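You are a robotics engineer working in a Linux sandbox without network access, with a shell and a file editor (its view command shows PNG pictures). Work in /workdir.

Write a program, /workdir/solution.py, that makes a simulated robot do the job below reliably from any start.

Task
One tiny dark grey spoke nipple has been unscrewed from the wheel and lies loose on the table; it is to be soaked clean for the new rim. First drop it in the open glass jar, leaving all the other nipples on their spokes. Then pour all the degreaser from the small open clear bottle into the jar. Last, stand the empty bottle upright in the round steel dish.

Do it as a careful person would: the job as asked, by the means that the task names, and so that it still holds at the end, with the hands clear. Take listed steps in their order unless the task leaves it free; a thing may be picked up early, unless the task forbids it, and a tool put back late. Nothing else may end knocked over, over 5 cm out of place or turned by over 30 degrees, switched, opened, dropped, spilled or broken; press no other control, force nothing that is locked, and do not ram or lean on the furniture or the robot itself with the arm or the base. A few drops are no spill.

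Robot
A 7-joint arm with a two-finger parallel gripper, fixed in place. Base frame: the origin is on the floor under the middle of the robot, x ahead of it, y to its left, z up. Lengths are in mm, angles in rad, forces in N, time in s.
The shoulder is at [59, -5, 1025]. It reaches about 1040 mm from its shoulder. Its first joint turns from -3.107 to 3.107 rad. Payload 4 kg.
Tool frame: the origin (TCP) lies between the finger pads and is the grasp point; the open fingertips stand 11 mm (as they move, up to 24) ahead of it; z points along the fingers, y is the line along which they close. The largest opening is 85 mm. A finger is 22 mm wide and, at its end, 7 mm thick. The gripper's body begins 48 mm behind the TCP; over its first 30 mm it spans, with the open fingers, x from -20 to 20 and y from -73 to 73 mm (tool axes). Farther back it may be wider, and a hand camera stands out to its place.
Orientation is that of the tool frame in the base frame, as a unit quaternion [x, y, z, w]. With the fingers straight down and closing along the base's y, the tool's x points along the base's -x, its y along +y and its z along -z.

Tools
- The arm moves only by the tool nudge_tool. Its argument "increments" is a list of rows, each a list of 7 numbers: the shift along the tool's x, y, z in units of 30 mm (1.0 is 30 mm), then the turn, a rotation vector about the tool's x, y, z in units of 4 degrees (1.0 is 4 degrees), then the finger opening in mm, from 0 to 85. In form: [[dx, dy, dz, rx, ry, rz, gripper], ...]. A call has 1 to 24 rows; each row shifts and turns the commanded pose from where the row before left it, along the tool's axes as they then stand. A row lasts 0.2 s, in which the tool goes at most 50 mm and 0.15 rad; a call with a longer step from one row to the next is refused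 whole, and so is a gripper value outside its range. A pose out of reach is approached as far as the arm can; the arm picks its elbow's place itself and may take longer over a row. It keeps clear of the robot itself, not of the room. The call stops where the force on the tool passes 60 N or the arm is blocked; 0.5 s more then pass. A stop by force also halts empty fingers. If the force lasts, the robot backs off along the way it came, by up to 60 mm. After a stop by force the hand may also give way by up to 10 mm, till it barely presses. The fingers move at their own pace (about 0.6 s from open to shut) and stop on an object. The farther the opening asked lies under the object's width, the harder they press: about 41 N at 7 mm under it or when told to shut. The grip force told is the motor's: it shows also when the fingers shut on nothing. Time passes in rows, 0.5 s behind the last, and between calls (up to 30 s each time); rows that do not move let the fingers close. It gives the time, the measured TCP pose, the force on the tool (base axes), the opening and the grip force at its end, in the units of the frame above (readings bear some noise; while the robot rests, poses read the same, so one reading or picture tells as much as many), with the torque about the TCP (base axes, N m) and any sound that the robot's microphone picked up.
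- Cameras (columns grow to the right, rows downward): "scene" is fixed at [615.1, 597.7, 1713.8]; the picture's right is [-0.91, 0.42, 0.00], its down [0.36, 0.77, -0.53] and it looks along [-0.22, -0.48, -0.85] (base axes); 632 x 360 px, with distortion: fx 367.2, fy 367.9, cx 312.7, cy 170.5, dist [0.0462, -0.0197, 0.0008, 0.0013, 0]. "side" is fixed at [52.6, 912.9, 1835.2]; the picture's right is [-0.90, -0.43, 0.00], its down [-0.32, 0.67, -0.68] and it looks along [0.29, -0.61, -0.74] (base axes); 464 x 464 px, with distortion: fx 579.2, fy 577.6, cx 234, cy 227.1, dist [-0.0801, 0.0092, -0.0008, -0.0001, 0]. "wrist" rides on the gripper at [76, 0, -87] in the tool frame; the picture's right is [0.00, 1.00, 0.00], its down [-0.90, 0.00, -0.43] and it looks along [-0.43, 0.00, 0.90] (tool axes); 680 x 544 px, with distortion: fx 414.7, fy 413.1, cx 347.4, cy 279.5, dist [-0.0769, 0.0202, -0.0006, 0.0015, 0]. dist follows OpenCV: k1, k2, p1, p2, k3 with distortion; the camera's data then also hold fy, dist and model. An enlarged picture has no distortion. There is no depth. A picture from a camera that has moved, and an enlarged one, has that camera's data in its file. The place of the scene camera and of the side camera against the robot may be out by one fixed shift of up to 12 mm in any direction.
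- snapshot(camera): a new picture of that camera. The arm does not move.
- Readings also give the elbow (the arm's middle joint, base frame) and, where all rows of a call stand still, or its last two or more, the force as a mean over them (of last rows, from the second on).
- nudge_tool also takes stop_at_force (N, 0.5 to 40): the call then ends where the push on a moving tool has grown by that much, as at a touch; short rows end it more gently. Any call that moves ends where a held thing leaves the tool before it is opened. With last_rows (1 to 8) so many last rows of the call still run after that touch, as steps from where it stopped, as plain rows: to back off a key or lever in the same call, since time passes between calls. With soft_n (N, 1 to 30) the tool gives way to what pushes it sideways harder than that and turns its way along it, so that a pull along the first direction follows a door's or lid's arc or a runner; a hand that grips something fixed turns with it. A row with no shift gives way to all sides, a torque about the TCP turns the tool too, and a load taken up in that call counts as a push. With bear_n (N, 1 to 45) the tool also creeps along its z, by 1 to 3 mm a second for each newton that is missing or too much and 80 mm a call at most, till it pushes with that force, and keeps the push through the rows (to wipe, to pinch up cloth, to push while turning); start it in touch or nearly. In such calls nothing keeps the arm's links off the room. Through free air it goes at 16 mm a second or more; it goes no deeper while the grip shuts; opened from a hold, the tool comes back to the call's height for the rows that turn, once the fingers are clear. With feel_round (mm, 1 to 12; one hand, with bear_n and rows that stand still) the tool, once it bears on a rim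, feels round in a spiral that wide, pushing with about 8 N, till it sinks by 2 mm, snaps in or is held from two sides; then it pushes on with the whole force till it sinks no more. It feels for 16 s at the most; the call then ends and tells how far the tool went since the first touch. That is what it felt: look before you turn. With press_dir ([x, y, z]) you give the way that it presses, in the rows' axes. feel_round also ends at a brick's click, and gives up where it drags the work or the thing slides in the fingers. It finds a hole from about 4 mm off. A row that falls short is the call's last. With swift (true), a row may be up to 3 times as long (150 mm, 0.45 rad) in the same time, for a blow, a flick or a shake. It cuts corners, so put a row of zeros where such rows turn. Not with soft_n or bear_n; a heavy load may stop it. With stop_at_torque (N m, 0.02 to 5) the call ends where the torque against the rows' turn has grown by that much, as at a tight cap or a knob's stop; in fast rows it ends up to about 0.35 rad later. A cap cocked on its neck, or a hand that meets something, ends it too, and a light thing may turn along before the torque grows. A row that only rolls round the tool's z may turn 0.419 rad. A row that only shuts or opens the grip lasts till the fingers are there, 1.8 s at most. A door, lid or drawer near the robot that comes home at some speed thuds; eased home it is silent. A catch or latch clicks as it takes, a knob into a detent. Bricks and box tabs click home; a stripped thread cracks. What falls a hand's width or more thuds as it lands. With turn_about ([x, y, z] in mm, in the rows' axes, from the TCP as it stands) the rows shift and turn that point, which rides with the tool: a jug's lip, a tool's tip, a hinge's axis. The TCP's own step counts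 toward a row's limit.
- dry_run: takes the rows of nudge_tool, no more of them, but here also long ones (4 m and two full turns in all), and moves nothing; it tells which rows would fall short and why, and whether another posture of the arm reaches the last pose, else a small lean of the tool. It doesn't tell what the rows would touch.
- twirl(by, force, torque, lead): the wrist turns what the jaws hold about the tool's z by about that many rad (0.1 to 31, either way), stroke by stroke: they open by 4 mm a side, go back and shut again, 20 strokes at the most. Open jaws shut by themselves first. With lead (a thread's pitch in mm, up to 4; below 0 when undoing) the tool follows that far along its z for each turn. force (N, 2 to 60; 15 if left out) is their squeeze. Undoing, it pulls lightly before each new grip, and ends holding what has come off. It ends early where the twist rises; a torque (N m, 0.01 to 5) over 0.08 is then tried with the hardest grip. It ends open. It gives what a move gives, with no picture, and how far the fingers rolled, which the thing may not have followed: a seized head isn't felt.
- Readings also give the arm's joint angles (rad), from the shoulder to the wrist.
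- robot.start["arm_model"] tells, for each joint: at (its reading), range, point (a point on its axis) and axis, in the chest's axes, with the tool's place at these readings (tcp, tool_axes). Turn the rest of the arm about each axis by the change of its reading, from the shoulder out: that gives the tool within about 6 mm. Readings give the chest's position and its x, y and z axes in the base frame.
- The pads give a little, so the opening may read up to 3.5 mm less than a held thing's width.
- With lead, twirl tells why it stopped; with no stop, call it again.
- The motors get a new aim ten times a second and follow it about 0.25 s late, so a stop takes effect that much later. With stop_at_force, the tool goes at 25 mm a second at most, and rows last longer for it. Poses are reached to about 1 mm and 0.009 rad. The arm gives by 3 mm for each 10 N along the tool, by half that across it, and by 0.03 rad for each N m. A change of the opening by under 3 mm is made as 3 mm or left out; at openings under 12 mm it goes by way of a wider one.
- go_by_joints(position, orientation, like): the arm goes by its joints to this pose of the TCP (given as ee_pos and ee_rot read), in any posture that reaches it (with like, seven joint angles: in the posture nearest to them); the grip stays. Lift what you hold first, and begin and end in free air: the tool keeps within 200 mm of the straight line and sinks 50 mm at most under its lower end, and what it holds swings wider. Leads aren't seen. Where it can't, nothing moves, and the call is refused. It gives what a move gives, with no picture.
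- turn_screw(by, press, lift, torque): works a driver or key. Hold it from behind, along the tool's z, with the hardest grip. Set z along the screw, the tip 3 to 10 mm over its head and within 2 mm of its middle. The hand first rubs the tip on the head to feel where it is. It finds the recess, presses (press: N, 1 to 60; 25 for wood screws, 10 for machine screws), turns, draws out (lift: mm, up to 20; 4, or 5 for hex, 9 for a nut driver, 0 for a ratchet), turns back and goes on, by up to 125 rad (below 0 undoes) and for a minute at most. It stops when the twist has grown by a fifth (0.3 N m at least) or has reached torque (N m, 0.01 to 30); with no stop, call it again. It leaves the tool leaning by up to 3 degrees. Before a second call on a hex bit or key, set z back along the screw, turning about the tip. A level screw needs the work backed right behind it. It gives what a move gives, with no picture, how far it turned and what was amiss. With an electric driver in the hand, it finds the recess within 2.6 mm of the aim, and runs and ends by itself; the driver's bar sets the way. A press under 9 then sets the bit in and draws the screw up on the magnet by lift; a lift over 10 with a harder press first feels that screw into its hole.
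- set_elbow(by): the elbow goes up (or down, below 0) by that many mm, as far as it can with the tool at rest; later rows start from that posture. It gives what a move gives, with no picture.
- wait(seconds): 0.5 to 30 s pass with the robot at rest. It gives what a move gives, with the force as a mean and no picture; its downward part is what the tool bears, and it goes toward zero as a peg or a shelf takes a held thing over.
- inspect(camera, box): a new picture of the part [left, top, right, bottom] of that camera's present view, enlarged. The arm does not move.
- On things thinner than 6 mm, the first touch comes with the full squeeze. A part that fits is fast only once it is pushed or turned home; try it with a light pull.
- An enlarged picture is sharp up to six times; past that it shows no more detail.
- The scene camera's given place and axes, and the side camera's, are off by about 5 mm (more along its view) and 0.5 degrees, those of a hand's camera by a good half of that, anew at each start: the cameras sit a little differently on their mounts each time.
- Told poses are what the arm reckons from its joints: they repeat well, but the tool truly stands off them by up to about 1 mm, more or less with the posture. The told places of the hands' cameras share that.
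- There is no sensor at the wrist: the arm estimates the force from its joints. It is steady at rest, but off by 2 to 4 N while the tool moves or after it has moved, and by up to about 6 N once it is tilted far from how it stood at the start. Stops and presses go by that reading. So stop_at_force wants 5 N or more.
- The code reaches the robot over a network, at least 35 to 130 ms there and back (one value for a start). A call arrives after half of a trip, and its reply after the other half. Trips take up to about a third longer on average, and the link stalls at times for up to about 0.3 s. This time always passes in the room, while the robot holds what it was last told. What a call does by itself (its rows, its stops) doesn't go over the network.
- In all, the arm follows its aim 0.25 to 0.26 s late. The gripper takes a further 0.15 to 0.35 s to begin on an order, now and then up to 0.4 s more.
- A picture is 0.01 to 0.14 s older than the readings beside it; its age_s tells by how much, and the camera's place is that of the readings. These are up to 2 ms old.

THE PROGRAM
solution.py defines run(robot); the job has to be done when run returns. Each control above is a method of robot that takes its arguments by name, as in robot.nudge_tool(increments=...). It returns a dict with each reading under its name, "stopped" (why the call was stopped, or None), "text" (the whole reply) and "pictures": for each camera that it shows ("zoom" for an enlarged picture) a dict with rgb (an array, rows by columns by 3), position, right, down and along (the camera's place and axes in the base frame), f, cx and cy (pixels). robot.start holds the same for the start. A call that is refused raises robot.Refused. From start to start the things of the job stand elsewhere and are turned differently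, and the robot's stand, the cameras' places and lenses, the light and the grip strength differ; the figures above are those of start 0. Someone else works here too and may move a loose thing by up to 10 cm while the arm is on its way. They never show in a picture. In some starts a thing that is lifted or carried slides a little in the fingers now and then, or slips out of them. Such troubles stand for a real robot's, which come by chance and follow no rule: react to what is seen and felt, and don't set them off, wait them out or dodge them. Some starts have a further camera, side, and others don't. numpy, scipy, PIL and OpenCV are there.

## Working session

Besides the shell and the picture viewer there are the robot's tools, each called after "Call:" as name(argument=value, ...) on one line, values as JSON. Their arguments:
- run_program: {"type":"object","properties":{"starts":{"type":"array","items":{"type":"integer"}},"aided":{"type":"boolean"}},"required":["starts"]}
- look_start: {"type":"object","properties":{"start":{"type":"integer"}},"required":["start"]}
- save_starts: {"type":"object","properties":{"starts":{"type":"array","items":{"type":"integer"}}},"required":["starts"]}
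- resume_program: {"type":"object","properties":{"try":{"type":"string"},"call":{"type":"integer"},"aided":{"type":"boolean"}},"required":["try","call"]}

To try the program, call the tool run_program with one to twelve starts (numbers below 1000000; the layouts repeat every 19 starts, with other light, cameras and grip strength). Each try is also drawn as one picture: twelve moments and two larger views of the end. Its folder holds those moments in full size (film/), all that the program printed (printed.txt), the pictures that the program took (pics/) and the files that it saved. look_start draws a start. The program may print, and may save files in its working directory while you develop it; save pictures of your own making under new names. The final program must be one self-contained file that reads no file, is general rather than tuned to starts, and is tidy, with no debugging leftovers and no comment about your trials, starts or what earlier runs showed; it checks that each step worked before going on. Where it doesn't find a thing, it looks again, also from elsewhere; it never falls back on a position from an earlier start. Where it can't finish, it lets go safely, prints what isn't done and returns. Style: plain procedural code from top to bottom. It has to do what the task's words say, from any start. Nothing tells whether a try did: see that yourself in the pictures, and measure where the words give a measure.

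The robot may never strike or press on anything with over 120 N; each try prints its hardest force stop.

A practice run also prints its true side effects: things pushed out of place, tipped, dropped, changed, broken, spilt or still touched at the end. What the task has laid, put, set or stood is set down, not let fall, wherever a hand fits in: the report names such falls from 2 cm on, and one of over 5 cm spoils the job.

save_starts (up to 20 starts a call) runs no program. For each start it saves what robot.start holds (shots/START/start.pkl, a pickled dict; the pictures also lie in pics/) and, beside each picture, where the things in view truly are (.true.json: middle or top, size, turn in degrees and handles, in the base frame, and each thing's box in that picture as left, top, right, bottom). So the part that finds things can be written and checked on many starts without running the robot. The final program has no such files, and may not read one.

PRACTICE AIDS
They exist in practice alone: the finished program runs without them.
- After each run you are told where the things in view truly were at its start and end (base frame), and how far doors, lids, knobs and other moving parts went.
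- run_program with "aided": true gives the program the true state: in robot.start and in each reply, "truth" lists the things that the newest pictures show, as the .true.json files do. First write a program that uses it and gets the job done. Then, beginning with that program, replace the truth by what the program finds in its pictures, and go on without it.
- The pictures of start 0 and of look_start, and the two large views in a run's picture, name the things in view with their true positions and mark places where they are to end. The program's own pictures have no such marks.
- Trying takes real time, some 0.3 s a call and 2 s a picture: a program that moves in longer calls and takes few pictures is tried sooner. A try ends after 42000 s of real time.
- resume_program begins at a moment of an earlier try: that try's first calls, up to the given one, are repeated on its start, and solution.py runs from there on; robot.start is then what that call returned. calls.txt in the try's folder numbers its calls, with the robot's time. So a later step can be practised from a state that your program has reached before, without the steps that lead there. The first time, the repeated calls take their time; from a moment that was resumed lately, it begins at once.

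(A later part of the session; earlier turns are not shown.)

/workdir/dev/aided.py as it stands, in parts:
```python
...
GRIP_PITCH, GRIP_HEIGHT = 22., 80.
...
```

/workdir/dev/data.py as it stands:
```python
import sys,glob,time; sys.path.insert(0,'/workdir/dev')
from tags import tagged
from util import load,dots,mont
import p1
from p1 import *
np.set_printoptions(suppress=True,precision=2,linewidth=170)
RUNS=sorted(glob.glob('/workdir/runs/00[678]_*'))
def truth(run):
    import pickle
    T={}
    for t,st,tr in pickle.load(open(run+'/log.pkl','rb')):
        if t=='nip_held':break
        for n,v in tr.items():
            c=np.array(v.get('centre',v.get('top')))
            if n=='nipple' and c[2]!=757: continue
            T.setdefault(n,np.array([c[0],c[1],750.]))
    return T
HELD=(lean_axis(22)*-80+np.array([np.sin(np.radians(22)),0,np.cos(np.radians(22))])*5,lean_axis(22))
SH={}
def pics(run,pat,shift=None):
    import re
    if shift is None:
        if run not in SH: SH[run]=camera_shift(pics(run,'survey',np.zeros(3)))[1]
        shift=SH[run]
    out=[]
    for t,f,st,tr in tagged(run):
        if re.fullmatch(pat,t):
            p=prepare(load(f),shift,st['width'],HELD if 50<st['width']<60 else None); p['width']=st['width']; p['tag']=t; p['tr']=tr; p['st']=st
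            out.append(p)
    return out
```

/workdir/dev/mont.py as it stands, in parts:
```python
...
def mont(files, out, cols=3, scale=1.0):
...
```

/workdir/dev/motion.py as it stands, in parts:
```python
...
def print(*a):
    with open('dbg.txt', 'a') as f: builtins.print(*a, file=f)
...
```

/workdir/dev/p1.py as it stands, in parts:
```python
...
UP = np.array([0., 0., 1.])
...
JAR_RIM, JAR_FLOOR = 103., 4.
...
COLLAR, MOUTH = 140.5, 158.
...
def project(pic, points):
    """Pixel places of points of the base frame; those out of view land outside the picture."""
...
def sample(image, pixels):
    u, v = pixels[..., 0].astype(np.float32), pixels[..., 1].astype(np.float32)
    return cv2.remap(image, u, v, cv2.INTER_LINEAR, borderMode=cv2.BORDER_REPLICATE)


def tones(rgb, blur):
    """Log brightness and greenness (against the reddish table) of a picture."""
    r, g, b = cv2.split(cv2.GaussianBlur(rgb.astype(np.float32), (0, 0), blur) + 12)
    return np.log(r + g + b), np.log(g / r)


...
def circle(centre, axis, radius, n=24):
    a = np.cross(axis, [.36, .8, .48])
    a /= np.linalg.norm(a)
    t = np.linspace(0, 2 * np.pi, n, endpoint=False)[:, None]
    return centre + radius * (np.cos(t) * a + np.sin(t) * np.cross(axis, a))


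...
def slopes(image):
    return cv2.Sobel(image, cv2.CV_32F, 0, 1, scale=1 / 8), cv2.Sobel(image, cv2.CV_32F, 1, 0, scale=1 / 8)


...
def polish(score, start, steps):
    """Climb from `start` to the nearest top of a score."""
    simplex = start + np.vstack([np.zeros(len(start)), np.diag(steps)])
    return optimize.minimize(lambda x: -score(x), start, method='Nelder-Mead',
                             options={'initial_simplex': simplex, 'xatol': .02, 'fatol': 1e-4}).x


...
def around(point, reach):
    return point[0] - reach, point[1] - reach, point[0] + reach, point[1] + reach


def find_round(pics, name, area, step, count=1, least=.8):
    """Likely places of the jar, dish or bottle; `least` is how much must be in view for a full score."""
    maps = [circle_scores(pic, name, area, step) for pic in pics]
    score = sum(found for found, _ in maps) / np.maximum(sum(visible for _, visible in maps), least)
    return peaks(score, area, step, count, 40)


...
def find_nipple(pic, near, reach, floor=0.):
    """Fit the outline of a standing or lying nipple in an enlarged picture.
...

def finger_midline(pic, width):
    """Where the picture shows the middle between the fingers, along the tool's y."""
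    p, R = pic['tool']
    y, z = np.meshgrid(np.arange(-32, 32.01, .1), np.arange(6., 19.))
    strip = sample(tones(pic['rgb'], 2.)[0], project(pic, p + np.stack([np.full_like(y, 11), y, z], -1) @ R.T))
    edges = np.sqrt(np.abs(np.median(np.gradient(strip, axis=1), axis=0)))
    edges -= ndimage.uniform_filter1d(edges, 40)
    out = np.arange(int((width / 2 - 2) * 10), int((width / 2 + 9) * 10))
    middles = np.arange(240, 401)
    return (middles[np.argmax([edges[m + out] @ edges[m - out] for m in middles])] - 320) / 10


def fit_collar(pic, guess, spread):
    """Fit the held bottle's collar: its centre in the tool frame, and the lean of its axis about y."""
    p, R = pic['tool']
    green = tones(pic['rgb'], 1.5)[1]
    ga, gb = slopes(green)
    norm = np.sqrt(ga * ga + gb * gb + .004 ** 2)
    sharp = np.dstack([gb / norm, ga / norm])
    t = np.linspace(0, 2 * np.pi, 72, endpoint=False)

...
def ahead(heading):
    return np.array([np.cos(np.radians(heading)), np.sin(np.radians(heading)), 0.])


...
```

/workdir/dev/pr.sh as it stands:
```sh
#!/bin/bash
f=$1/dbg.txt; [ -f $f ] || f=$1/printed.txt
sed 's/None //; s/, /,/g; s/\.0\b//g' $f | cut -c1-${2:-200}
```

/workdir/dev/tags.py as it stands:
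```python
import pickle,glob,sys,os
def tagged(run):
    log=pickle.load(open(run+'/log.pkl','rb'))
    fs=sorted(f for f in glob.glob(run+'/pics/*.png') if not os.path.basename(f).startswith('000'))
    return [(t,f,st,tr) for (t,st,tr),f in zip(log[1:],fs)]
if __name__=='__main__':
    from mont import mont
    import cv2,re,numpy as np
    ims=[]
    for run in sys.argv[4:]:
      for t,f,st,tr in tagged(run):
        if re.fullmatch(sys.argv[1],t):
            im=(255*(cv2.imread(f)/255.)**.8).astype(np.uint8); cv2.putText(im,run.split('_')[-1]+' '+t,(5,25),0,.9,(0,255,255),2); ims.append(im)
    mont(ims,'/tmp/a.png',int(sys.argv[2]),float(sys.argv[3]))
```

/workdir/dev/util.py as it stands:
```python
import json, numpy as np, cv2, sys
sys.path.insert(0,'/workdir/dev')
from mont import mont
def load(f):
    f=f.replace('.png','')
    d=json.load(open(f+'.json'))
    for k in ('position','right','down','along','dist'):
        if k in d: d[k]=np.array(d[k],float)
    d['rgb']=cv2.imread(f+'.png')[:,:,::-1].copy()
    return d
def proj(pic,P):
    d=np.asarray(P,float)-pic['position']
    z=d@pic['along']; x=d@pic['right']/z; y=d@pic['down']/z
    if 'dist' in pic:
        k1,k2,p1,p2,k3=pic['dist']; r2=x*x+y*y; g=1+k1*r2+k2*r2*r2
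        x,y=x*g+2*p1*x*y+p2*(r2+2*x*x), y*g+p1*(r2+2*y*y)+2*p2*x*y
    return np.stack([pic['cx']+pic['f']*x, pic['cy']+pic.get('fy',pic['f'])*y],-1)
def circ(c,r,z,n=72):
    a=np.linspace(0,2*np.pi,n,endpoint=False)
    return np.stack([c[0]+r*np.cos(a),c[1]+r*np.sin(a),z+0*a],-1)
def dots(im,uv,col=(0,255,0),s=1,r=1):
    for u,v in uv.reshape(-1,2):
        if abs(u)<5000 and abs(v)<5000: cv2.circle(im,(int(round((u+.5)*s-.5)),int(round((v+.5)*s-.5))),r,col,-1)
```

```bash
cd /workdir/dev && python3 - <<'E'
s=open('p1.py').read()
a=s.index('def finger_midline'); b=s.index('def fit_collar')
open('p1.py','w').write(s[:a]+s[b:])
E
cat > t10.py <<'E'
from data import *
g=np.r_[HELD[0]+HELD[1]*COLLAR,22.]; print(g)
for run in RUNS:
    if run.endswith('start7'): continue
    s=run[-7:]; t0=time.time()
    P=pics(run,'bot_grip|bot_lift|bot_up|pour_45|pour_90|pour_135|pour_done|dish_high|dish_set')
    for i,p in enumerate(P):
        sc,f=fit_collar(p,g,8)
        if i==0: f0=f; s+=' %.2f %s'%(sc,(f-g).round(1))
        else: s+='|%.2f %s'%(sc,' '.join('%.1f'%v for v in (f-f0)))
    print(s,'%.1fs'%((time.time()-t0)/len(P)))
E
python3 t10.py
cat > t11.py <<'E'
from data import *
for run in RUNS:
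    if run.endswith('start7'): continue
    T=truth(run); s=run[-7:]
    for p in pics(run,'jar_in_z|jar_end_z'):
        t=p['tr'].get('nipple'); t0=time.time()
        sc,pl,h=find_nipple(p,T['jar'],34,JAR_FLOOR)
        c=np.array(t.get('centre',t.get('top'))) if t else None
        s+=' | %.2f %s at %s true %s %.1fs'%(sc,h,(pl-T['jar'])[:2].round(),None if c is None else (c-T['jar']).round(),time.time()-t0)
    print(s)
E
python3 t11.py;  python3 tags.py 'jar_in_z' 4 .5 ../runs/00[678]_*
```

```text
[ 57.97   0.   -18.03  22.  ]
_start1 0.96 [-0.2  0.1  1.4  3.1]|0.96 0.0 0.0 -0.0 -0.2|0.94 -0.1 0.1 0.6 0.8|0.86 -1.0 0.2 -1.1 1.4|0.71 -1.0 0.2 -0.7 1.1|0.54 -0.3 0.7 -3.0 -1.8|0.90 -0.7 0.1 -1.2 0.8|0.94 -3.7 0.2 -2.2 0.6|0.96 -3.8 0.2 -1.6 1.4 0.3s
_start0 0.96 [0.5 0.6 1.3 1.9]|0.97 -0.0 -0.0 0.1 0.1|0.96 -0.0 -0.0 0.1 0.5|0.76 -0.1 0.1 0.1 0.9|0.64 -0.5 -0.2 1.6 0.7|0.36 1.6 -2.9 -2.0 -7.0|0.87 -0.1 -0.1 0.4 0.7|0.82 -0.2 -0.1 0.4 1.1|0.89 0.0 -0.1 -0.1 0.2 0.3s
_start2 0.97 [-0.4 -0.5  2.5  2.1]|0.98 -0.1 0.0 0.3 0.2|0.97 -0.0 0.0 0.2 0.2|0.85 0.1 0.1 -0.6 0.2|0.70 0.1 0.1 -0.7 -0.6|0.64 -0.7 0.2 1.8 1.2|0.89 -0.2 0.4 -1.2 1.1|0.88 -0.3 0.4 -1.0 0.8|0.92 -0.2 0.4 -0.9 0.7 0.3s
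_start3 0.96 [1.1 0.3 0.5 1.3]|0.96 -0.1 -0.0 0.2 0.2|0.95 -0.0 0.0 0.1 0.5|0.84 -0.3 -0.0 1.2 1.3|0.70 -0.0 0.0 1.1 3.2|0.32 -1.1 1.5 -0.2 4.1|0.91 0.1 0.1 0.1 0.2|0.86 -0.1 -0.1 0.3 0.5|0.91 0.0 0.0 0.1 0.1 0.3s
_start5 0.96 [0.2 0.2 3.9 2.6]|0.97 0.3 -0.2 -0.8 -0.9|0.95 -0.3 -0.1 -1.1 -0.1|0.81 -0.9 0.1 -0.9 1.5|0.65 -0.6 -0.2 -1.6 0.7|0.37 1.6 -1.7 1.0 -11.7|0.87 -0.6 -0.0 -1.3 1.1|0.81 -0.6 0.2 -1.4 0.9|0.91 -0.6 0.0 -1.4 0.4 0.3s
start11 0.97 [ 0.3 -0.4  2.4  2.7]|0.96 -0.1 0.1 0.6 0.5|0.96 0.2 0.0 -0.6 -0.4|0.88 -0.1 0.0 0.1 0.3|0.72 -0.2 0.2 -0.1 0.5|0.34 1.3 2.8 0.0 -3.2|0.93 -0.1 0.1 0.5 1.0|0.86 0.1 0.1 -0.6 -0.0|0.92 -0.1 0.1 0.3 0.6 0.3s
start12 0.95 [ 0.9 -0.4  1.5  1.8]|0.95 -11.7 0.0 4.2 1.9|0.95 -11.6 0.1 4.1 2.1|0.90 -11.6 0.1 4.0 1.6|0.76 -12.3 -0.2 2.6 1.2|0.34 -0.3 1.1 5.0 4.8|0.95 -15.0 0.2 2.2 3.9|0.53 -11.5 1.2 9.8 13.0|0.54 -8.0 1.2 9.1 3.6 0.3s
start13 0.96 [0.2 0.3 1.3 1.2]|0.96 -0.1 -0.0 0.4 0.1|0.96 -0.2 0.1 1.2 0.9|0.86 -0.2 0.1 0.8 0.7|0.69 -2.3 0.0 -2.2 2.6|0.52 -5.4 0.2 14.9 6.3|0.93 -2.0 0.1 -3.0 3.4|0.90 -4.9 0.1 -2.9 4.4|0.93 -5.0 0.1 -2.8 5.3 0.3s
_start4 0.98 [-0.1  0.1  2.2  1.6]|0.98 0.0 0.0 0.0 -0.1|0.97 -0.1 0.0 0.3 0.4|0.85 -0.1 0.1 0.0 0.5|0.70 -0.1 -0.3 0.6 0.3|0.36 0.4 2.0 -4.7 -4.1|0.94 -0.0 0.0 0.1 0.2|0.82 -0.2 0.4 0.9 0.2|0.86 -0.2 0.1 0.4 0.4 0.3s
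_start6 0.97 [ 0.1 -0.2  1.1  1.9]|0.97 -0.0 0.0 0.2 0.1|0.97 -0.0 0.0 0.2 0.2|0.83 -0.7 -0.2 0.0 1.0|0.67 -0.7 -0.5 0.2 0.9|0.45 -2.5 0.1 3.2 -2.1|0.95 -0.9 -0.1 -0.2 0.6|0.86 -1.0 -0.1 -0.3 0.6|0.94 -0.8 -0.2 -0.6 -0.2 0.3s
_start8 0.97 [ 0.6 -0.3  1.8  1.7]|0.97 -0.1 0.0 0.3 0.3|0.97 -0.1 0.1 0.4 0.3|0.87 -0.2 0.1 0.6 0.8|0.67 -0.3 -0.1 1.1 0.2|0.40 -2.9 -0.0 6.1 10.9|0.93 -0.1 0.1 0.6 0.6|0.86 0.1 0.0 -0.5 -0.1|0.92 0.2 0.2 -0.5 -0.9 0.3s
_start9 0.96 [-0.4 -0.8  1.5  2.3]|0.97 -0.0 0.0 0.2 0.2|0.94 0.1 -0.0 -0.4 -0.2|0.87 -0.0 -0.0 -0.0 0.1|0.66 -0.1 -0.1 0.9 0.1|0.45 -3.0 -0.2 15.7 -0.2|0.94 0.1 0.1 -0.3 -0.5|0.91 0.1 0.0 -0.4 -0.2|0.95 0.0 0.1 0.0 -0.1 0.3s
_start1 | 0.62 None at [1. 0.] true [-1. -1. 11.] 1.0s
_start0 | 0.68 None at [-0.  2.] true [ 0.  0. 11.] 1.0s | 0.24 None at [-1.  1.] true None 1.0s
_start2 | 0.60 255 at [-6. -7.] true [-7. -8.  7.] 1.0s | 0.46 270 at [ 6. -8.] true None 1.0s
_start3 | 0.41 225 at [-11. -12.] true [-11. -13.   7.] 1.0s | 0.22 225 at [ -8. -15.] true None 1.1s
_start5 | 0.40 None at [-1. -0.] true [ 0.  0. 11.] 1.0s | 0.25 300 at [23. 19.] true None 1.0s
start11 | 0.72 None at [ 1. -3.] true [ 0. -1. 11.] 1.0s | 0.31 270 at [ -2. -20.] true None 1.0s
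start12 | 0.67 300 at [  8. -15.] true [  9. -15.   7.] 1.0s | 0.51 300 at [  4. -19.] true None 1.0s
start13 | 0.74 None at [-0.  1.] true [ 1. -1. 11.] 1.0s | 0.63 None at [-0.  1.] true None 1.0s
_start4 | 0.45 None at [-3. -0.] true [-1.  0. 11.] 1.0s | 0.27 75 at [ 23. -10.] true None 1.0s
_start6 | 0.35 120 at [-3.  6.] true [-4.  5.  7.] 1.0s | 0.14 315 at [32. 33.] true None 1.0s
_start8 | 0.54 105 at [-2. 11.] true [-2. 11.  7.] 1.1s | 0.28 105 at [21. 21.] true None 1.1s
_start9 | 0.68 None at [-1. -0.] true [ 0.  0. 11.] 1.1s | 0.52 None at [-1. -1.] true None 1.1s
```

View /tmp/a.png

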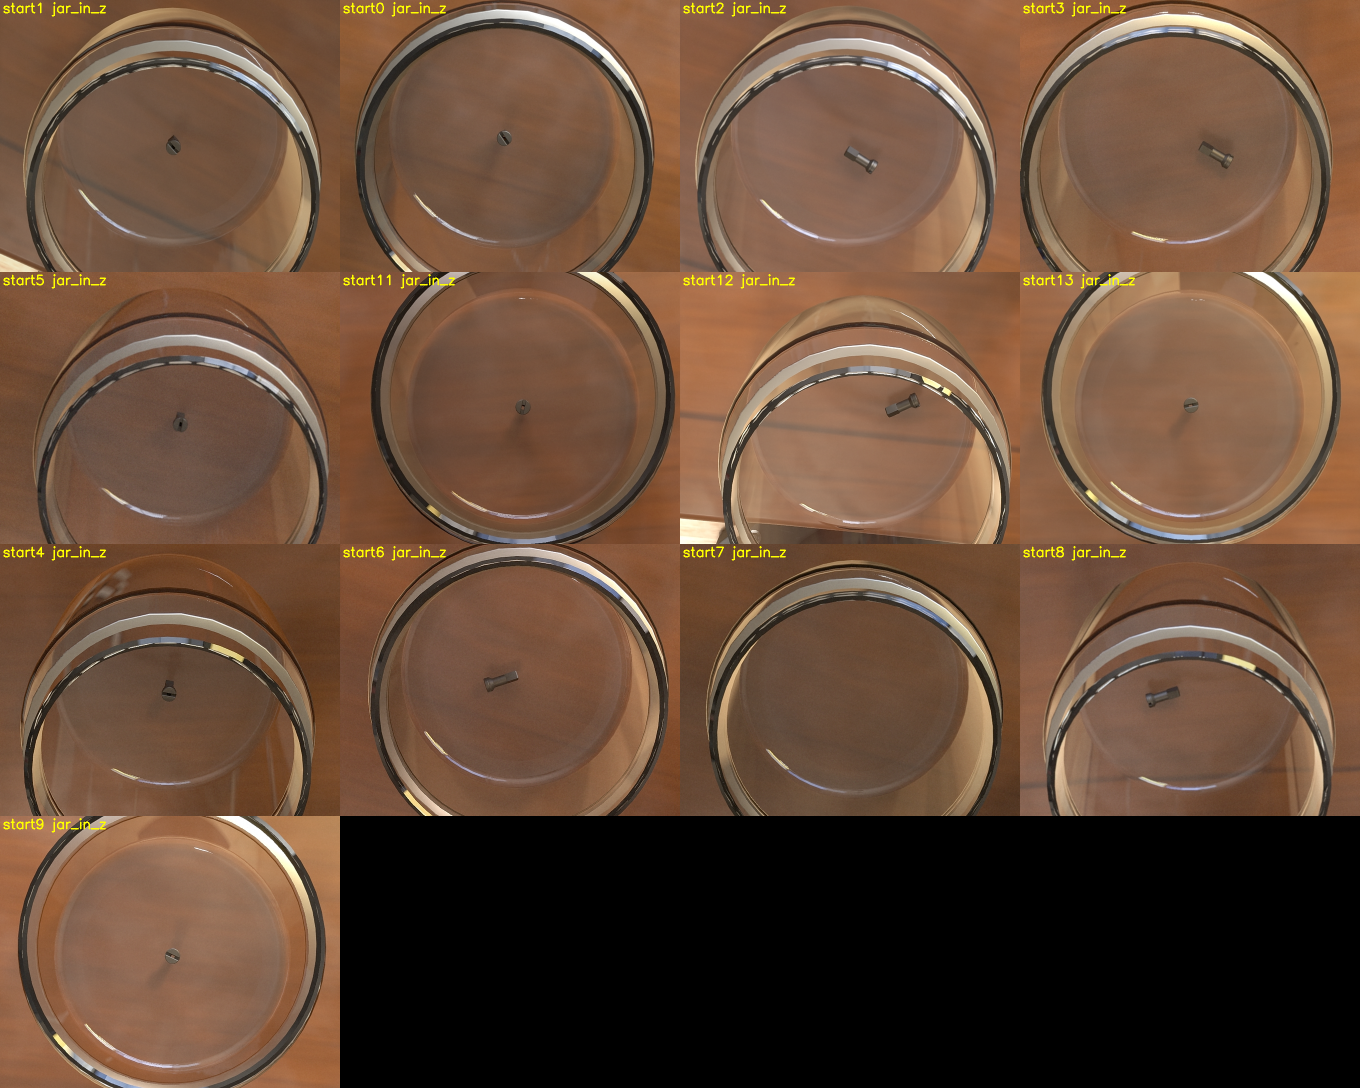

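```bash
cd /workdir/dev && cat > t12.py <<'E'
from data import *
for run in RUNS:
    if run[-7:] not in ('start12','start13','_start1'): continue
    print(run)
    for p in pics(run,'bot_at|bot_grip|bot_lift|bot_up|pour_.*|dish_.*|end'):
        t=p['tr'].get('bottle'); P,R=p['tool']
        if t: print('  ',p['tag'],p['width'],(R.T@(np.array(t.get('centre',t.get('top')))-P)).round(1),{k:v for k,v in t.items() if k not in('name','box')})
E
python3 t12.py; python3 tags.py 'bot_grip|bot_lift|pour_45|pour_135|pour_done|dish_high|dish_low|dish_set' 4 .5 ../runs/008_start12; ./pr.sh ../runs/008_start12 170 | tail -14
```

```text
/workdir/runs/006_start1
   bot_at 85.3 [ 1.8 -0.1  5.7] {'centre': [625.0, -29.0, 829.0], 'size': [58.0, 58.0, 158.0], 'yaw': 34.0, 'tilt': 0, 'foot_top_z': [750.0, 908.0]}
   bot_grip 55.6 [ 1.7 -1.7  6.4] {'centre': [624.0, -28.0, 829.0], 'size': [58.0, 58.0, 158.0], 'yaw': 35.0, 'tilt': 0, 'foot_top_z': [750.0, 908.0]}
   bot_lift 55.6 [ 1.8 -0.9  6. ] {'centre': [625.0, -29.0, 840.0], 'size': [58.0, 58.0, 158.0], 'yaw': 35.0, 'tilt': 0, 'foot_top_z': [761.0, 919.0]}
   bot_up 55.6 [ 1.8 -1.3  6.7] {'centre': [625.0, -28.0, 949.0], 'size': [58.0, 58.0, 158.0], 'yaw': 35.0, 'tilt': 0, 'foot_top_z': [870.0, 1028.0]}
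   pour_0 55.1 [ 1.  -0.7  6.5] {'centre': [488.0, 182.0, 942.0], 'size': [58.0, 58.0, 158.0], 'yaw': 80.0, 'tilt': 1, 'foot_top_z': [863.0, 1022.0]}
   pour_45 55.1 [ 1.3 -0.4  4.9] {'centre': [510.0, 134.0, 893.0], 'size': [58.0, 58.0, 158.0], 'yaw': 81.0, 'tilt': 44, 'foot_top_z': [810.0, 976.0]}
   pour_60 55.1 [ 0.7 -0.6  4.1] {'centre': [517.0, 125.0, 886.0], 'size': [58.0, 58.0, 158.0], 'yaw': 77.0, 'tilt': 59, 'foot_top_z': [813.0, 958.0]}
   pour_75 55.1 [ 0.9 -0.6  4.1] {'centre': [523.0, 123.0, 889.0], 'size': [58.0, 58.0, 158.0], 'yaw': 60.0, 'tilt': 74, 'foot_top_z': [831.0, 946.0]}
   pour_90 54.9 [-0.4 -0.5  4.7] {'centre': [527.0, 125.0, 895.0], 'size': [58.0, 58.0, 158.0], 'yaw': 31.0, 'tilt': 89, 'foot_top_z': [857.0, 932.0]}
   pour_105 54.9 [-0.  -0.5  4.9] {'centre': [527.0, 135.0, 901.0], 'size': [58.0, 58.0, 158.0], 'yaw': -4.0, 'tilt': 104, 'foot_top_z': [847.0, 955.0]}
   pour_120 54.9 [-0.8 -0.7  5.1] {'centre': [523.0, 149.0, 911.0], 'size': [58.0, 58.0, 158.0], 'yaw': -22.0, 'tilt': 119, 'foot_top_z': [841.0, 981.0]}
   pour_135 54.9 [-1.2 -0.3  5.9] {'centre': [521.0, 158.0, 918.0], 'size': [58.0, 58.0, 158.0], 'yaw': -27.0, 'tilt': 134, 'foot_top_z': [837.0, 999.0]}
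   pour_end 54.9 [-1.  -0.1  6. ] {'centre': [521.0, 158.0, 918.0], 'size': [58.0, 58.0, 158.0], 'yaw': -27.0, 'tilt': 134, 'foot_top_z': [837.0, 999.0]}
   pour_back 54.9 [ 1.5 -0.5  5.7] {'centre': [510.0, 134.0, 893.0], 'size': [58.0, 58.0, 158.0], 'yaw': 86.0, 'tilt': 44, 'foot_top_z': [811.0, 975.0]}
   pour_done 54.9 [ 1.1 -0.8  6.7] {'centre': [488.0, 182.0, 943.0], 'size': [58.0, 58.0, 158.0], 'yaw': 83.0, 'tilt': 1, 'foot_top_z': [864.0, 1023.0]}
   dish_high 54.1 [-2.9  0.   3.4] {'centre': [478.0, 445.0, 986.0], 'size': [58.0, 58.0, 158.0], 'yaw': -15.0, 'tilt': 39, 'foot_top_z': [903.0, 1070.0]}
   dish_low 54.1 [-0.9 -0.5  3.9] {'centre': [483.0, 445.0, 881.0], 'size': [58.0, 58.0, 158.0], 'yaw': -11.0, 'tilt': 1, 'foot_top_z': [802.0, 961.0]}
   dish_set 54.1 [-0.7 -0.7  3.7] {'centre': [482.0, 446.0, 843.0], 'size': [58.0, 58.0, 158.0], 'yaw': -11.0, 'tilt': 1, 'foot_top_z': [764.0, 923.0]}
   dish_after 85.3 [14.8 -1.8 79.9] {'centre': [483.0, 446.0, 843.0], 'size': [58.0, 58.0, 158.0], 'yaw': -11.0, 'tilt': 0, 'foot_top_z': [764.0, 922.0]}
/workdir/runs/008_start12
   bot_at 85.2 [ 2.4 -0.2  5.2] {'centre': [611.0, 2.0, 829.0], 'size': [58.0, 58.0, 158.0], 'yaw': 180.0, 'tilt': 0, 'foot_top_z': [750.0, 908.0]}
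   bot_grip 55.2 [ 2.4 -0.3  5.5] {'centre': [611.0, 2.0, 829.0], 'size': [58.0, 58.0, 158.0], 'yaw': 180.0, 'tilt': 0, 'foot_top_z': [750.0, 908.0]}
   bot_lift 54.8 [-8.9 -1.   9. ] {'centre': [610.0, 2.0, 830.0], 'size': [58.0, 58.0, 158.0], 'yaw': 178.0, 'tilt': 1, 'foot_top_z': [751.0, 910.0]}
   bot_up 54.8 [-9.1 -0.8  8.5] {'centre': [611.0, 1.0, 938.0], 'size': [58.0, 58.0, 158.0], 'yaw': 178.0, 'tilt': 1, 'foot_top_z': [859.0, 1018.0]}
   pour_0 54.8 [-8.4  0.1  9.2] {'centre': [503.0, 27.0, 933.0], 'size': [58.0, 58.0, 158.0], 'yaw': -170.0, 'tilt': 0, 'foot_top_z': [854.0, 1012.0]}
   pour_45 54.8 [-9.6 -0.7  8.6] {'centre': [507.0, -34.0, 886.0], 'size': [58.0, 58.0, 158.0], 'yaw': -166.0, 'tilt': 45, 'foot_top_z': [804.0, 968.0]}
   pour_60 54.5 [-9.5 -0.1  9.3] {'centre': [511.0, -45.0, 879.0], 'size': [58.0, 58.0, 158.0], 'yaw': -168.0, 'tilt': 58, 'foot_top_z': [807.0, 951.0]}
   pour_75 54.5 [-10.   -0.3   9.5] {'centre': [518.0, -50.0, 885.0], 'size': [58.0, 58.0, 158.0], 'yaw': -168.0, 'tilt': 73, 'foot_top_z': [828.0, 943.0]}
   pour_90 54.5 [-10.3  -0.3   9.6] {'centre': [522.0, -50.0, 894.0], 'size': [58.0, 58.0, 158.0], 'yaw': -170.0, 'tilt': 88, 'foot_top_z': [856.0, 932.0]}
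   pour_105 54.5 [-10.2  -0.6   9.7] {'centre': [526.0, -40.0, 904.0], 'size': [58.0, 58.0, 158.0], 'yaw': -171.0, 'tilt': 103, 'foot_top_z': [851.0, 957.0]}
   pour_120 54.5 [-10.5  -0.9   9.7] {'centre': [527.0, -25.0, 916.0], 'size': [58.0, 58.0, 158.0], 'yaw': -172.0, 'tilt': 118, 'foot_top_z': [847.0, 984.0]}
   pour_135 54.5 [-10.7  -0.8  10. ] {'centre': [530.0, -22.0, 916.0], 'size': [58.0, 58.0, 158.0], 'yaw': -173.0, 'tilt': 133, 'foot_top_z': [836.0, 996.0]}
   pour_end 54.5 [-10.7  -0.9  10.3] {'centre': [530.0, -22.0, 916.0], 'size': [58.0, 58.0, 158.0], 'yaw': -173.0, 'tilt': 133, 'foot_top_z': [836.0, 996.0]}
   pour_back 54.5 [-12.1  -0.2   9.4] {'centre': [507.0, -36.0, 884.0], 'size': [58.0, 58.0, 158.0], 'yaw': -168.0, 'tilt': 41, 'foot_top_z': [802.0, 967.0]}
   pour_done 54.5 [-10.2  -0.4   9.5] {'centre': [503.0, 26.0, 933.0], 'size': [58.0, 58.0, 158.0], 'yaw': -173.0, 'tilt': 2, 'foot_top_z': [852.0, 1013.0]}
   dish_high 54.5 [-14.3  -0.4   9.2] {'centre': [421.0, 341.0, 958.0], 'size': [58.0, 58.0, 158.0], 'yaw': -170.0, 'tilt': 23, 'foot_top_z': [871.0, 1044.0]}
   dish_low 54.5 [-14.1  -0.5   9. ] {'centre': [583.0, 444.0, 871.0], 'size': [58.0, 58.0, 158.0], 'yaw': -169.0, 'tilt': 4, 'foot_top_z': [789.0, 952.0]}
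   dish_set 54.5 [-13.8  -0.3   9. ] {'centre': [585.0, 446.0, 844.0], 'size': [58.0, 58.0, 158.0], 'yaw': -170.0, 'tilt': 2, 'foot_top_z': [764.0, 924.0]}
   dish_after 85.2 [ 2.3 -0.2 87. ] {'centre': [584.0, 447.0, 843.0], 'size': [58.0, 58.0, 158.0], 'yaw': -170.0, 'tilt': 0, 'foot_top_z': [764.0, 922.0]}
   end 85.2 [-13.2  -0.8 190.3] {'centre': [584.0, 447.0, 843.0], 'size': [58.0, 58.0, 158.0], 'yaw': -170.0, 'tilt': 0, 'foot_top_z': [764.0, 922.0]}
/workdir/runs/008_start13
   bot_at 84.8 [1.2 0.2 5.1] {'centre': [562.0, 49.0, 829.0], 'size': [58.0, 58.0, 158.0], 'yaw': -75.0, 'tilt': 0, 'foot_top_z': [750.0, 908.0]}
   bot_grip 54.9 [1.2 0.2 5.4] {'centre': [562.0, 49.0, 829.0], 'size': [58.0, 58.0, 158.0], 'yaw': -76.0, 'tilt': 0, 'foot_top_z': [750.0, 908.0]}
   bot_lift 54.9 [ 1.5 -0.   5.5] {'centre': [562.0, 49.0, 841.0], 'size': [58.0, 58.0, 158.0], 'yaw': -76.0, 'tilt': 0, 'foot_top_z': [762.0, 920.0]}
   bot_up 54.9 [1.  0.6 5.2] {'centre': [563.0, 49.0, 949.0], 'size': [58.0, 58.0, 158.0], 'yaw': -76.0, 'tilt': 0, 'foot_top_z': [870.0, 1028.0]}
   pour_0 54.9 [ 1.5 -0.2  5.8] {'centre': [689.0, -29.0, 943.0], 'size': [58.0, 58.0, 158.0], 'yaw': -57.0, 'tilt': 1, 'foot_top_z': [864.0, 1022.0]}
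   pour_45 54.9 [ 0.6 -0.   5.7] {'centre': [687.0, -82.0, 892.0], 'size': [58.0, 58.0, 158.0], 'yaw': -38.0, 'tilt': 45, 'foot_top_z': [808.0, 977.0]}
   pour_60 54.9 [ 0.8 -0.4  5.1] {'centre': [690.0, -92.0, 885.0], 'size': [58.0, 58.0, 158.0], 'yaw': -27.0, 'tilt': 60, 'foot_top_z': [810.0, 960.0]}
   pour_75 54.1 [-0.4 -0.2  4.4] {'centre': [694.0, -98.0, 889.0], 'size': [58.0, 58.0, 158.0], 'yaw': -16.0, 'tilt': 73, 'foot_top_z': [826.0, 951.0]}
   pour_90 54.1 [-1.3 -0.   5.2] {'centre': [699.0, -98.0, 895.0], 'size': [58.0, 58.0, 158.0], 'yaw': 0.0, 'tilt': 88, 'foot_top_z': [851.0, 939.0]}
   pour_105 54.3 [-0.4  0.3  5.6] {'centre': [704.0, -89.0, 902.0], 'size': [58.0, 58.0, 158.0], 'yaw': 17.0, 'tilt': 102, 'foot_top_z': [846.0, 959.0]}
   pour_120 54.3 [-0.8  0.5  5.6] {'centre': [707.0, -74.0, 911.0], 'size': [58.0, 58.0, 158.0], 'yaw': 33.0, 'tilt': 118, 'foot_top_z': [838.0, 984.0]}
   pour_135 54.3 [-1.   0.3  5.7] {'centre': [708.0, -64.0, 919.0], 'size': [58.0, 58.0, 158.0], 'yaw': 45.0, 'tilt': 133, 'foot_top_z': [835.0, 1002.0]}
   pour_end 54.3 [-1.6  0.2  6. ] {'centre': [708.0, -65.0, 919.0], 'size': [58.0, 58.0, 158.0], 'yaw': 45.0, 'tilt': 133, 'foot_top_z': [835.0, 1002.0]}
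   pour_back 54.3 [-0.3 -0.   4.7] {'centre': [687.0, -83.0, 893.0], 'size': [58.0, 58.0, 158.0], 'yaw': -42.0, 'tilt': 43, 'foot_top_z': [807.0, 979.0]}
   pour_done 54.3 [-0.2  0.8  4.5] {'centre': [689.0, -31.0, 943.0], 'size': [58.0, 58.0, 158.0], 'yaw': -59.0, 'tilt': 3, 'foot_top_z': [862.0, 1024.0]}
   dish_high 54.1 [-1.9  0.5  3.5] {'centre': [364.0, 351.0, 969.0], 'size': [58.0, 58.0, 158.0], 'yaw': -48.0, 'tilt': 26, 'foot_top_z': [880.0, 1057.0]}
   dish_low 54.1 [-1.8  0.8  3.5] {'centre': [528.0, 444.0, 886.0], 'size': [58.0, 58.0, 158.0], 'yaw': -51.0, 'tilt': 3, 'foot_top_z': [805.0, 966.0]}
   dish_set 54.3 [-2.  -0.   3.5] {'centre': [527.0, 443.0, 844.0], 'size': [58.0, 58.0, 158.0], 'yaw': -51.0, 'tilt': 3, 'foot_top_z': [763.0, 925.0]}
   dish_after 85.3 [ 2.1 -0.3 87. ] {'centre': [528.0, 447.0, 843.0], 'size': [58.0, 58.0, 158.0], 'yaw': -51.0, 'tilt': 0, 'foot_top_z': [764.0, 922.0]}
   end 85.3 [-15.7  -0.  191.7] {'centre': [528.0, 447.0, 843.0], 'size': [58.0, 58.0, 158.0], 'yaw': -51.0, 'tilt': 0, 'foot_top_z': [764.0, 922.0]}
dish heading 85.46595053569015 39.97670247321549
  mv [422.8,346,975.3,85.5,50] err [-1.8,0.8,-0.3,0.4,-0.4] 119.6 q [0.16,0.37,-0.31,1.95,-0.88,0.66,1.73] w 54.5 F [-0.2,-0.6,0.7] []
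  elbow [208,18.1,1418.1] [208,18.1,1418.1] [0.16,0.37,-0.31,1.95,-0.88,0.66,1.74] 120.5
  mv [583.6,442,959,85.5,22] err [0.4,0.2,-0.4,-0.1,0.1] 123 q [0,0.91,-0.52,1.55,-1.29,0.72,2.27] w 54.5 F [0.2,-0.8,-0.4] []
  mv [583.6,442,889,85.5,22] err [-0.5,-0.2,-0.5,-0.1,0.2] 124.6 q [-0,1.05,-0.52,1.56,-1.36,0.68,2.46] w 54.5 F [-0.5,-0.4,2] []
  mv [583.6,442,856,85.5,22] err [0.7,0.6,5.7,-0.1,-0.1] 126.2 q [-0,1.11,-0.53,1.55,-1.38,0.68,2.52] w 54.5 F [-1,-1.2,8.6] []
  mv [583.6,442,838,85.5,22] err [1,1.6,23.2,0,-0.1] stopped in row 5: the force on the tool changed by as much as was asked; the commanded pose now lies on the row's lin
   TRUE bottle {'centre': [585,446,844],'yaw': -170,'tilt': 2,'foot_top_z': [764,924]}
  grip 85 85.2 0 129.4
  mv [577.7,367.3,874,85.5,22] err [-0.6,-0.8,0.3,0.1,-0.2] 131.4 q [-0.15,1.05,-0.51,1.65,-1.3,0.77,2.53] w 85.2 F [-0.3,-0.5,0.3] []
   TRUE bottle {'centre': [584,447,843],'yaw': -170,'tilt': 0,'foot_top_z': [764,922]}
  mv [575.7,342.3,994,85.5,22] err [0,1,0.2,-0.1,0.1] 133.3 q [-0.19,0.79,-0.49,1.65,-1.19,0.88,2.24] w 85.2 F [-1.1,-0.2,-0.9] []
  mv [544.4,413.2,1027,40.5,70] err [0.6,0.1,0,0.1,0.3] 136.7 q [1.06,0.61,0.66,1.23,-0.47,1.09,0.31] w 85.2 F [-0.9,-0.9,-0.1] []
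  mv [508.5,51.3,985.5,6.5,94] err [-0.2,0,-1.5,0.1,0.1] 139.9 q [0.63,0.52,0.83,1.52,-0.38,1.34,0.36] w 85.2 F [-2.1,1,0.3] []
```

View /tmp/a.png

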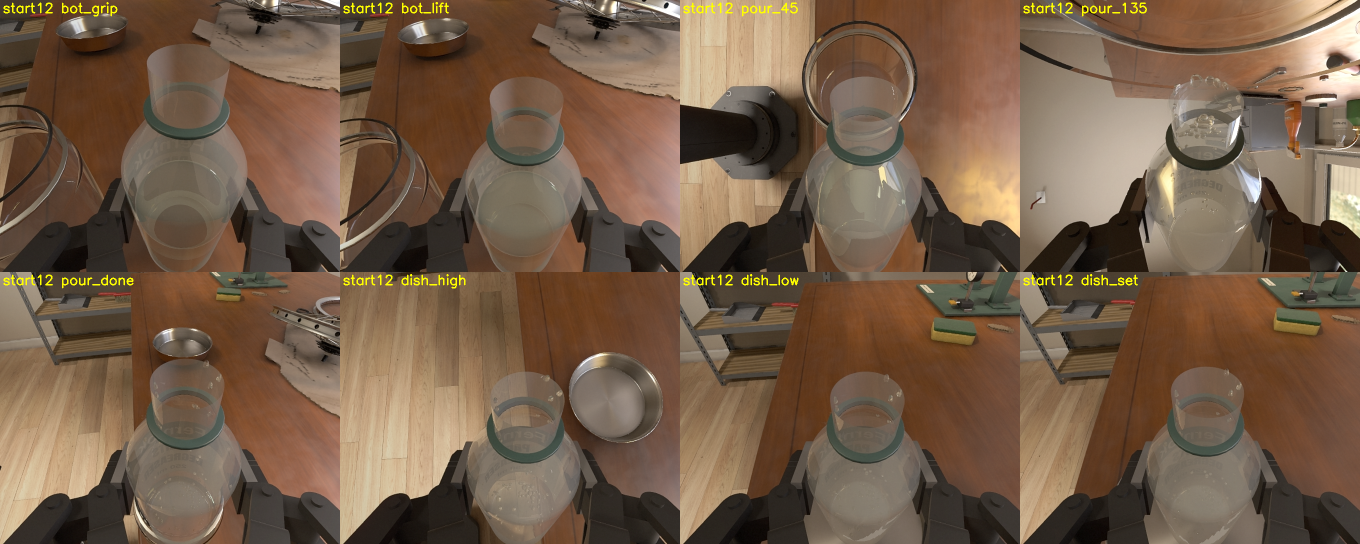

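```bash
cd /workdir/dev
python3 tags.py 'pour_45|pour_back' 6 .42 ../runs/007_start{0,2,3,5} ../runs/008_start{4,6,8,9,11}
```

```text
(no output)
```

View /tmp/a.png

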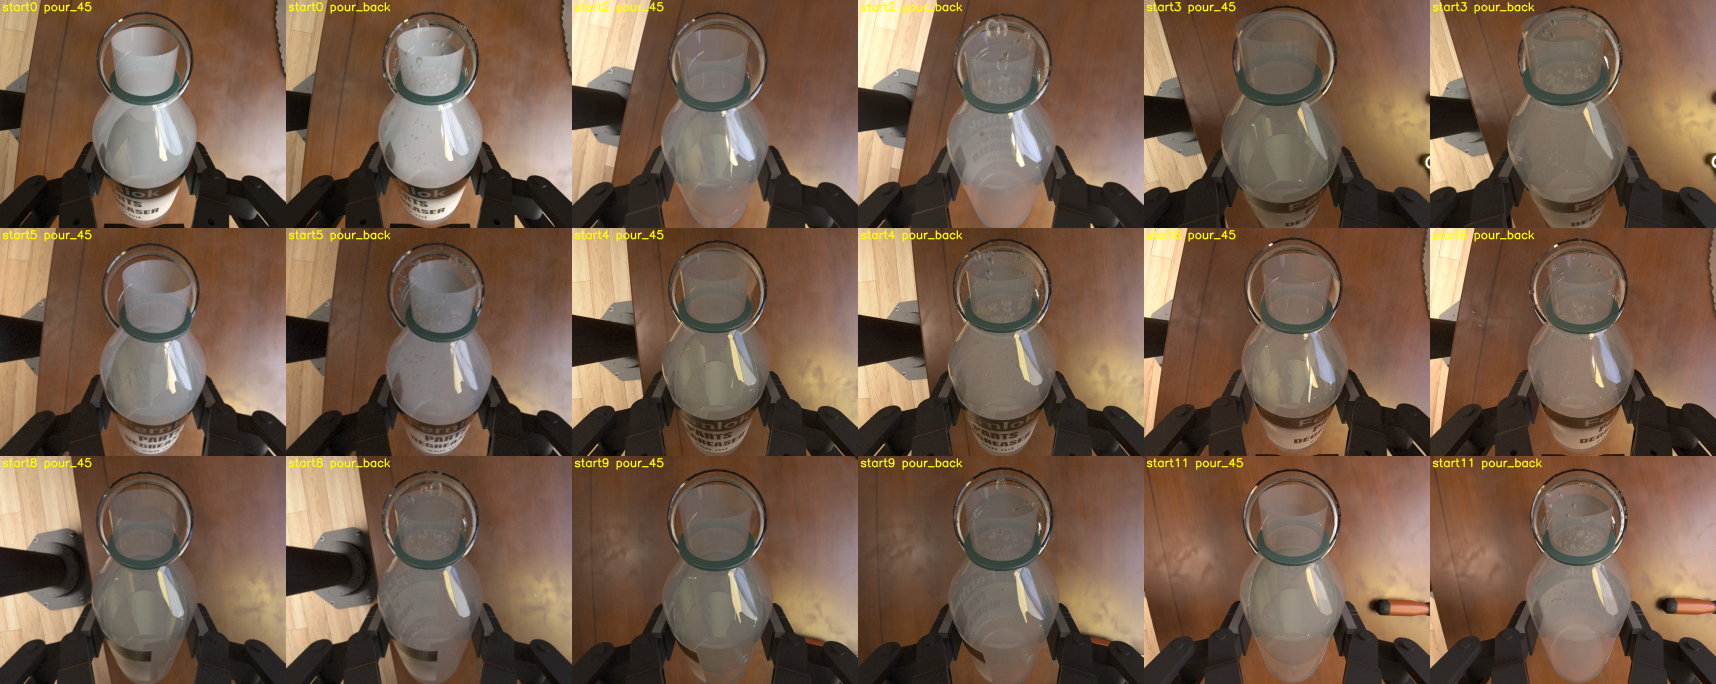

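```bash
cd /workdir/dev && cat > t13.py <<'E'
from data import *
def tint(p,pts):
    g=tones(p['rgb'],2)[1]; return float(np.mean(sample(g,project(p,pts).reshape(1,-1,2))))
for run in RUNS:
    if run.endswith('start7'): continue
    T=truth(run); o=[]
    for p in pics(run,'pour_45|pour_back'):
        P,R=p['tool']; foot,axis=HELD
        body=P+np.vstack([circle(foot+axis*h,axis,r) for h in (40,55,70,85) for r in (6,14)])@R.T
        jar=np.vstack([circle(T['jar']+UP*10,UP,r) for r in (10,20,30,36)])
        ref=np.vstack([circle(T['jar'],UP,r) for r in (130,160)]); ref=ref[sample(p['free'],project(p,ref).reshape(1,-1,2))[0]>.9]
        o.append((tint(p,body),tint(p,jar),tint(p,ref)))
    o=np.array(o); s='%s body %.3f jar %.3f ref %.3f'%(run[-7:],*(o[1]-o[0]))
    for p in pics(run,'jar_in|jar_end'):
        s+='  %s %.3f'%(p['tag'],tint(p,np.vstack([circle(T['jar']+UP*10,UP,r) for r in (10,20,26)]))-tint(p,circle(T['jar'],UP,85)))
    print(s)
E
python3 t13.py
cat > t14.py <<'E'
from data import *
for tag in ('pour_60','pour_75','pour_90','pour_105','pour_120'):
    tr=[];fa=[]
    for run in RUNS:
        if run.endswith('start7'): continue
        T=truth(run); p=pics(run,tag)[0]
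        tr.append(find_round([p],'jar',around(T['jar'],6),1.,1,.15)[0][0])
        # the same picture judged as if the jar were expected elsewhere
        fa.append(max(find_round([p],'jar',around(T['jar']+ahead(a)*d,6),1.,1,.15)[0][0] for a in range(0,360,60) for d in (20,40,70)))
    print(tag,np.round(tr,2),np.round(fa,2))
run=[r for r in RUNS if r.endswith('start7')][0]
for p in pics(run,'nip_high_z|nip_low_z|nip_at_z|jar_in_z'):
    d=p['along']+p['right']*(340-p['cx'])/p['f']+p['down']*(272-p['cy'])/p['f']; c=p['position']+d*(757-p['position'][2])/d[2]; c[2]=750
    print(p['tag'],find_nipple(p,c,14 if p['tag'][0]=='n' else 34,0 if p['tag'][0]=='n' else 4))
E
python3 t14.py
```

```text
_start1 body -0.040 jar 0.015 ref 0.000  jar_in 0.015
_start0 body -0.038 jar 0.005 ref -0.004  jar_in 0.105  jar_end 0.265
_start2 body -0.036 jar 0.008 ref -0.000  jar_in 0.073  jar_end 0.176
_start3 body -0.058 jar 0.014 ref 0.001  jar_in 0.094  jar_end 0.190
_start5 body -0.046 jar 0.006 ref -0.003  jar_in 0.107  jar_end 0.234
start11 body -0.054 jar 0.015 ref -0.001  jar_in 0.062  jar_end 0.184
start12 body -0.030 jar 0.025 ref 0.000  jar_in 0.065  jar_end 0.143
start13 body -0.058 jar -0.030 ref 0.000  jar_in 0.065  jar_end 0.181
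_start4 body -0.051 jar 0.003 ref 0.005  jar_in 0.126  jar_end 0.214
_start6 body -0.069 jar 0.013 ref -0.001  jar_in 0.088  jar_end 0.197
_start8 body -0.041 jar 0.015 ref -0.002  jar_in 0.090  jar_end 0.166
_start9 body -0.060 jar 0.013 ref 0.006  jar_in 0.076  jar_end 0.178
pour_60 [0.82 0.79 0.82 0.79 0.77 0.79 0.75 0.8  0.79 0.81 0.74 0.79] [0.51 0.53 0.52 0.53 0.46 0.53 0.34 0.48 0.46 0.55 0.45 0.48]
pour_75 [0.78 0.79 0.83 0.81 0.78 0.77 0.74 0.79 0.77 0.8  0.74 0.77] [0.31 0.4  0.36 0.4  0.39 0.42 0.32 0.41 0.34 0.4  0.37 0.4 ]
pour_90 [0.66 0.7  0.68 0.77 0.7  0.74 0.61 0.73 0.75 0.71 0.71 0.73] [0.31 0.39 0.38 0.3  0.4  0.46 0.29 0.46 0.38 0.41 0.45 0.37]
pour_105 [0.84 0.78 0.76 0.76 0.78 0.82 0.78 0.74 0.76 0.81 0.75 0.78] [0.47 0.47 0.48 0.36 0.45 0.48 0.41 0.43 0.4  0.53 0.45 0.45]
pour_120 [0.78 0.74 0.73 0.75 0.68 0.71 0.71 0.77 0.73 0.83 0.69 0.65] [0.55 0.58 0.57 0.42 0.54 0.49 0.43 0.47 0.46 0.6  0.38 0.52]
nip_high_z (0.15592843294143677, array([710.83, 375.11, 750.  ]), 240)
nip_low_z (0.17638687789440155, array([709.26, 373.91, 750.  ]), 240)
nip_high_z (0.10608118772506714, array([677.88, 400.22, 750.  ]), 240)
nip_high_z (0.08900447189807892, array([662.32, 308.14, 750.  ]), 270)
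nip_at_z (0.09413659572601318, array([657.78, 303.61, 750.  ]), 105)
jar_in_z (0.13408754765987396, array([572.29, 115.51, 750.  ]), 75)
```

```bash
cd /workdir/dev && cat > t15.py <<'E'
from data import *
ims=[];D=[]
for run in RUNS:
    if run.endswith('start7'): continue
    p=pics(run,'bot_at')[0]; T=truth(run); P,R=p['tool']
    green=tones(p['rgb'],1.5)[1]; ga,gb=slopes(green); norm=np.sqrt(ga*ga+gb*gb+.004**2); sharp=np.dstack([gb/norm,ga/norm])
    D.append((p,cv2.GaussianBlur(sharp,(0,0),2),T['bottle']))
t=np.linspace(0,2*np.pi,72,endpoint=False); rim=np.c_[np.cos(t),np.sin(t),0*t]
def curves(p,b,g):
    ro,top,bot,ri,hi=g
    near=rim@(p['position']-b)>ro
    return project(p,b+np.array([rim*ro+np.outer(np.where(near,bot,top),UP),rim*ri+UP*hi]))
def sc(p,f,b,g):
    px=curves(p,b,g); al=np.roll(px,-1,1)-np.roll(px,1,1); n=np.stack([al[...,1],-al[...,0]],-1); n/=np.linalg.norm(n,axis=-1)[...,None]
    n*=np.sign(np.sum(n*(px-px.mean(1,keepdims=True)))); o,i=np.sum(sample(f,px)*n,-1).mean(1); return (.5*i-o)/1.5
g=np.array([15,141.5,139.5,12,141.5]); E=[np.zeros(3) for _ in D]
for it in range(4):
    E=[polish(lambda e:sc(p,f,b+e,g),e,[.5]*3) for (p,f,b),e in zip(D,E)]
    m=np.mean(E,0); g[[1,2,4]]+=m[2]; E=[e-[0,0,m[2]] for e in E]
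    g=polish(lambda g:np.mean([sc(p,f,b+e,g) for (p,f,b),e in zip(D,E)]),g,[.3]*5)
    print(g,np.mean([sc(p,f,b+e,g) for (p,f,b),e in zip(D,E)]),np.mean([p['tool'][1].T@e for (p,f,b),e in zip(D,E)],0),np.std(E,0))
for (p,f,b),e in list(zip(D,E))[:4]:
    im=cv2.resize((255*(p['rgb']/255)**.6).astype(np.uint8)[:,:,::-1].copy(),None,fx=2,fy=2); dots(im,curves(p,b+e,g),s=2,col=(0,0,255)); ims.append(im[100:660,400:1020])
mont(ims,'/tmp/a.png',4,.6)
E
python3 t15.py
```

```text
[ 15.11 140.49 138.9   12.18 140.67] 0.8873200727868279 [0.2  0.21 0.49] [0.55 0.77 0.32]
[ 15.11 140.51 138.92  12.18 140.7 ] 0.8877585164376743 [0.19 0.18 0.47] [0.56 0.77 0.32]
[ 15.11 140.51 138.92  12.18 140.7 ] 0.8877676501587186 [0.19 0.18 0.47] [0.56 0.77 0.31]
[ 15.11 140.51 138.92  12.18 140.7 ] 0.8877678300576832 [0.19 0.18 0.47] [0.56 0.76 0.31]
```

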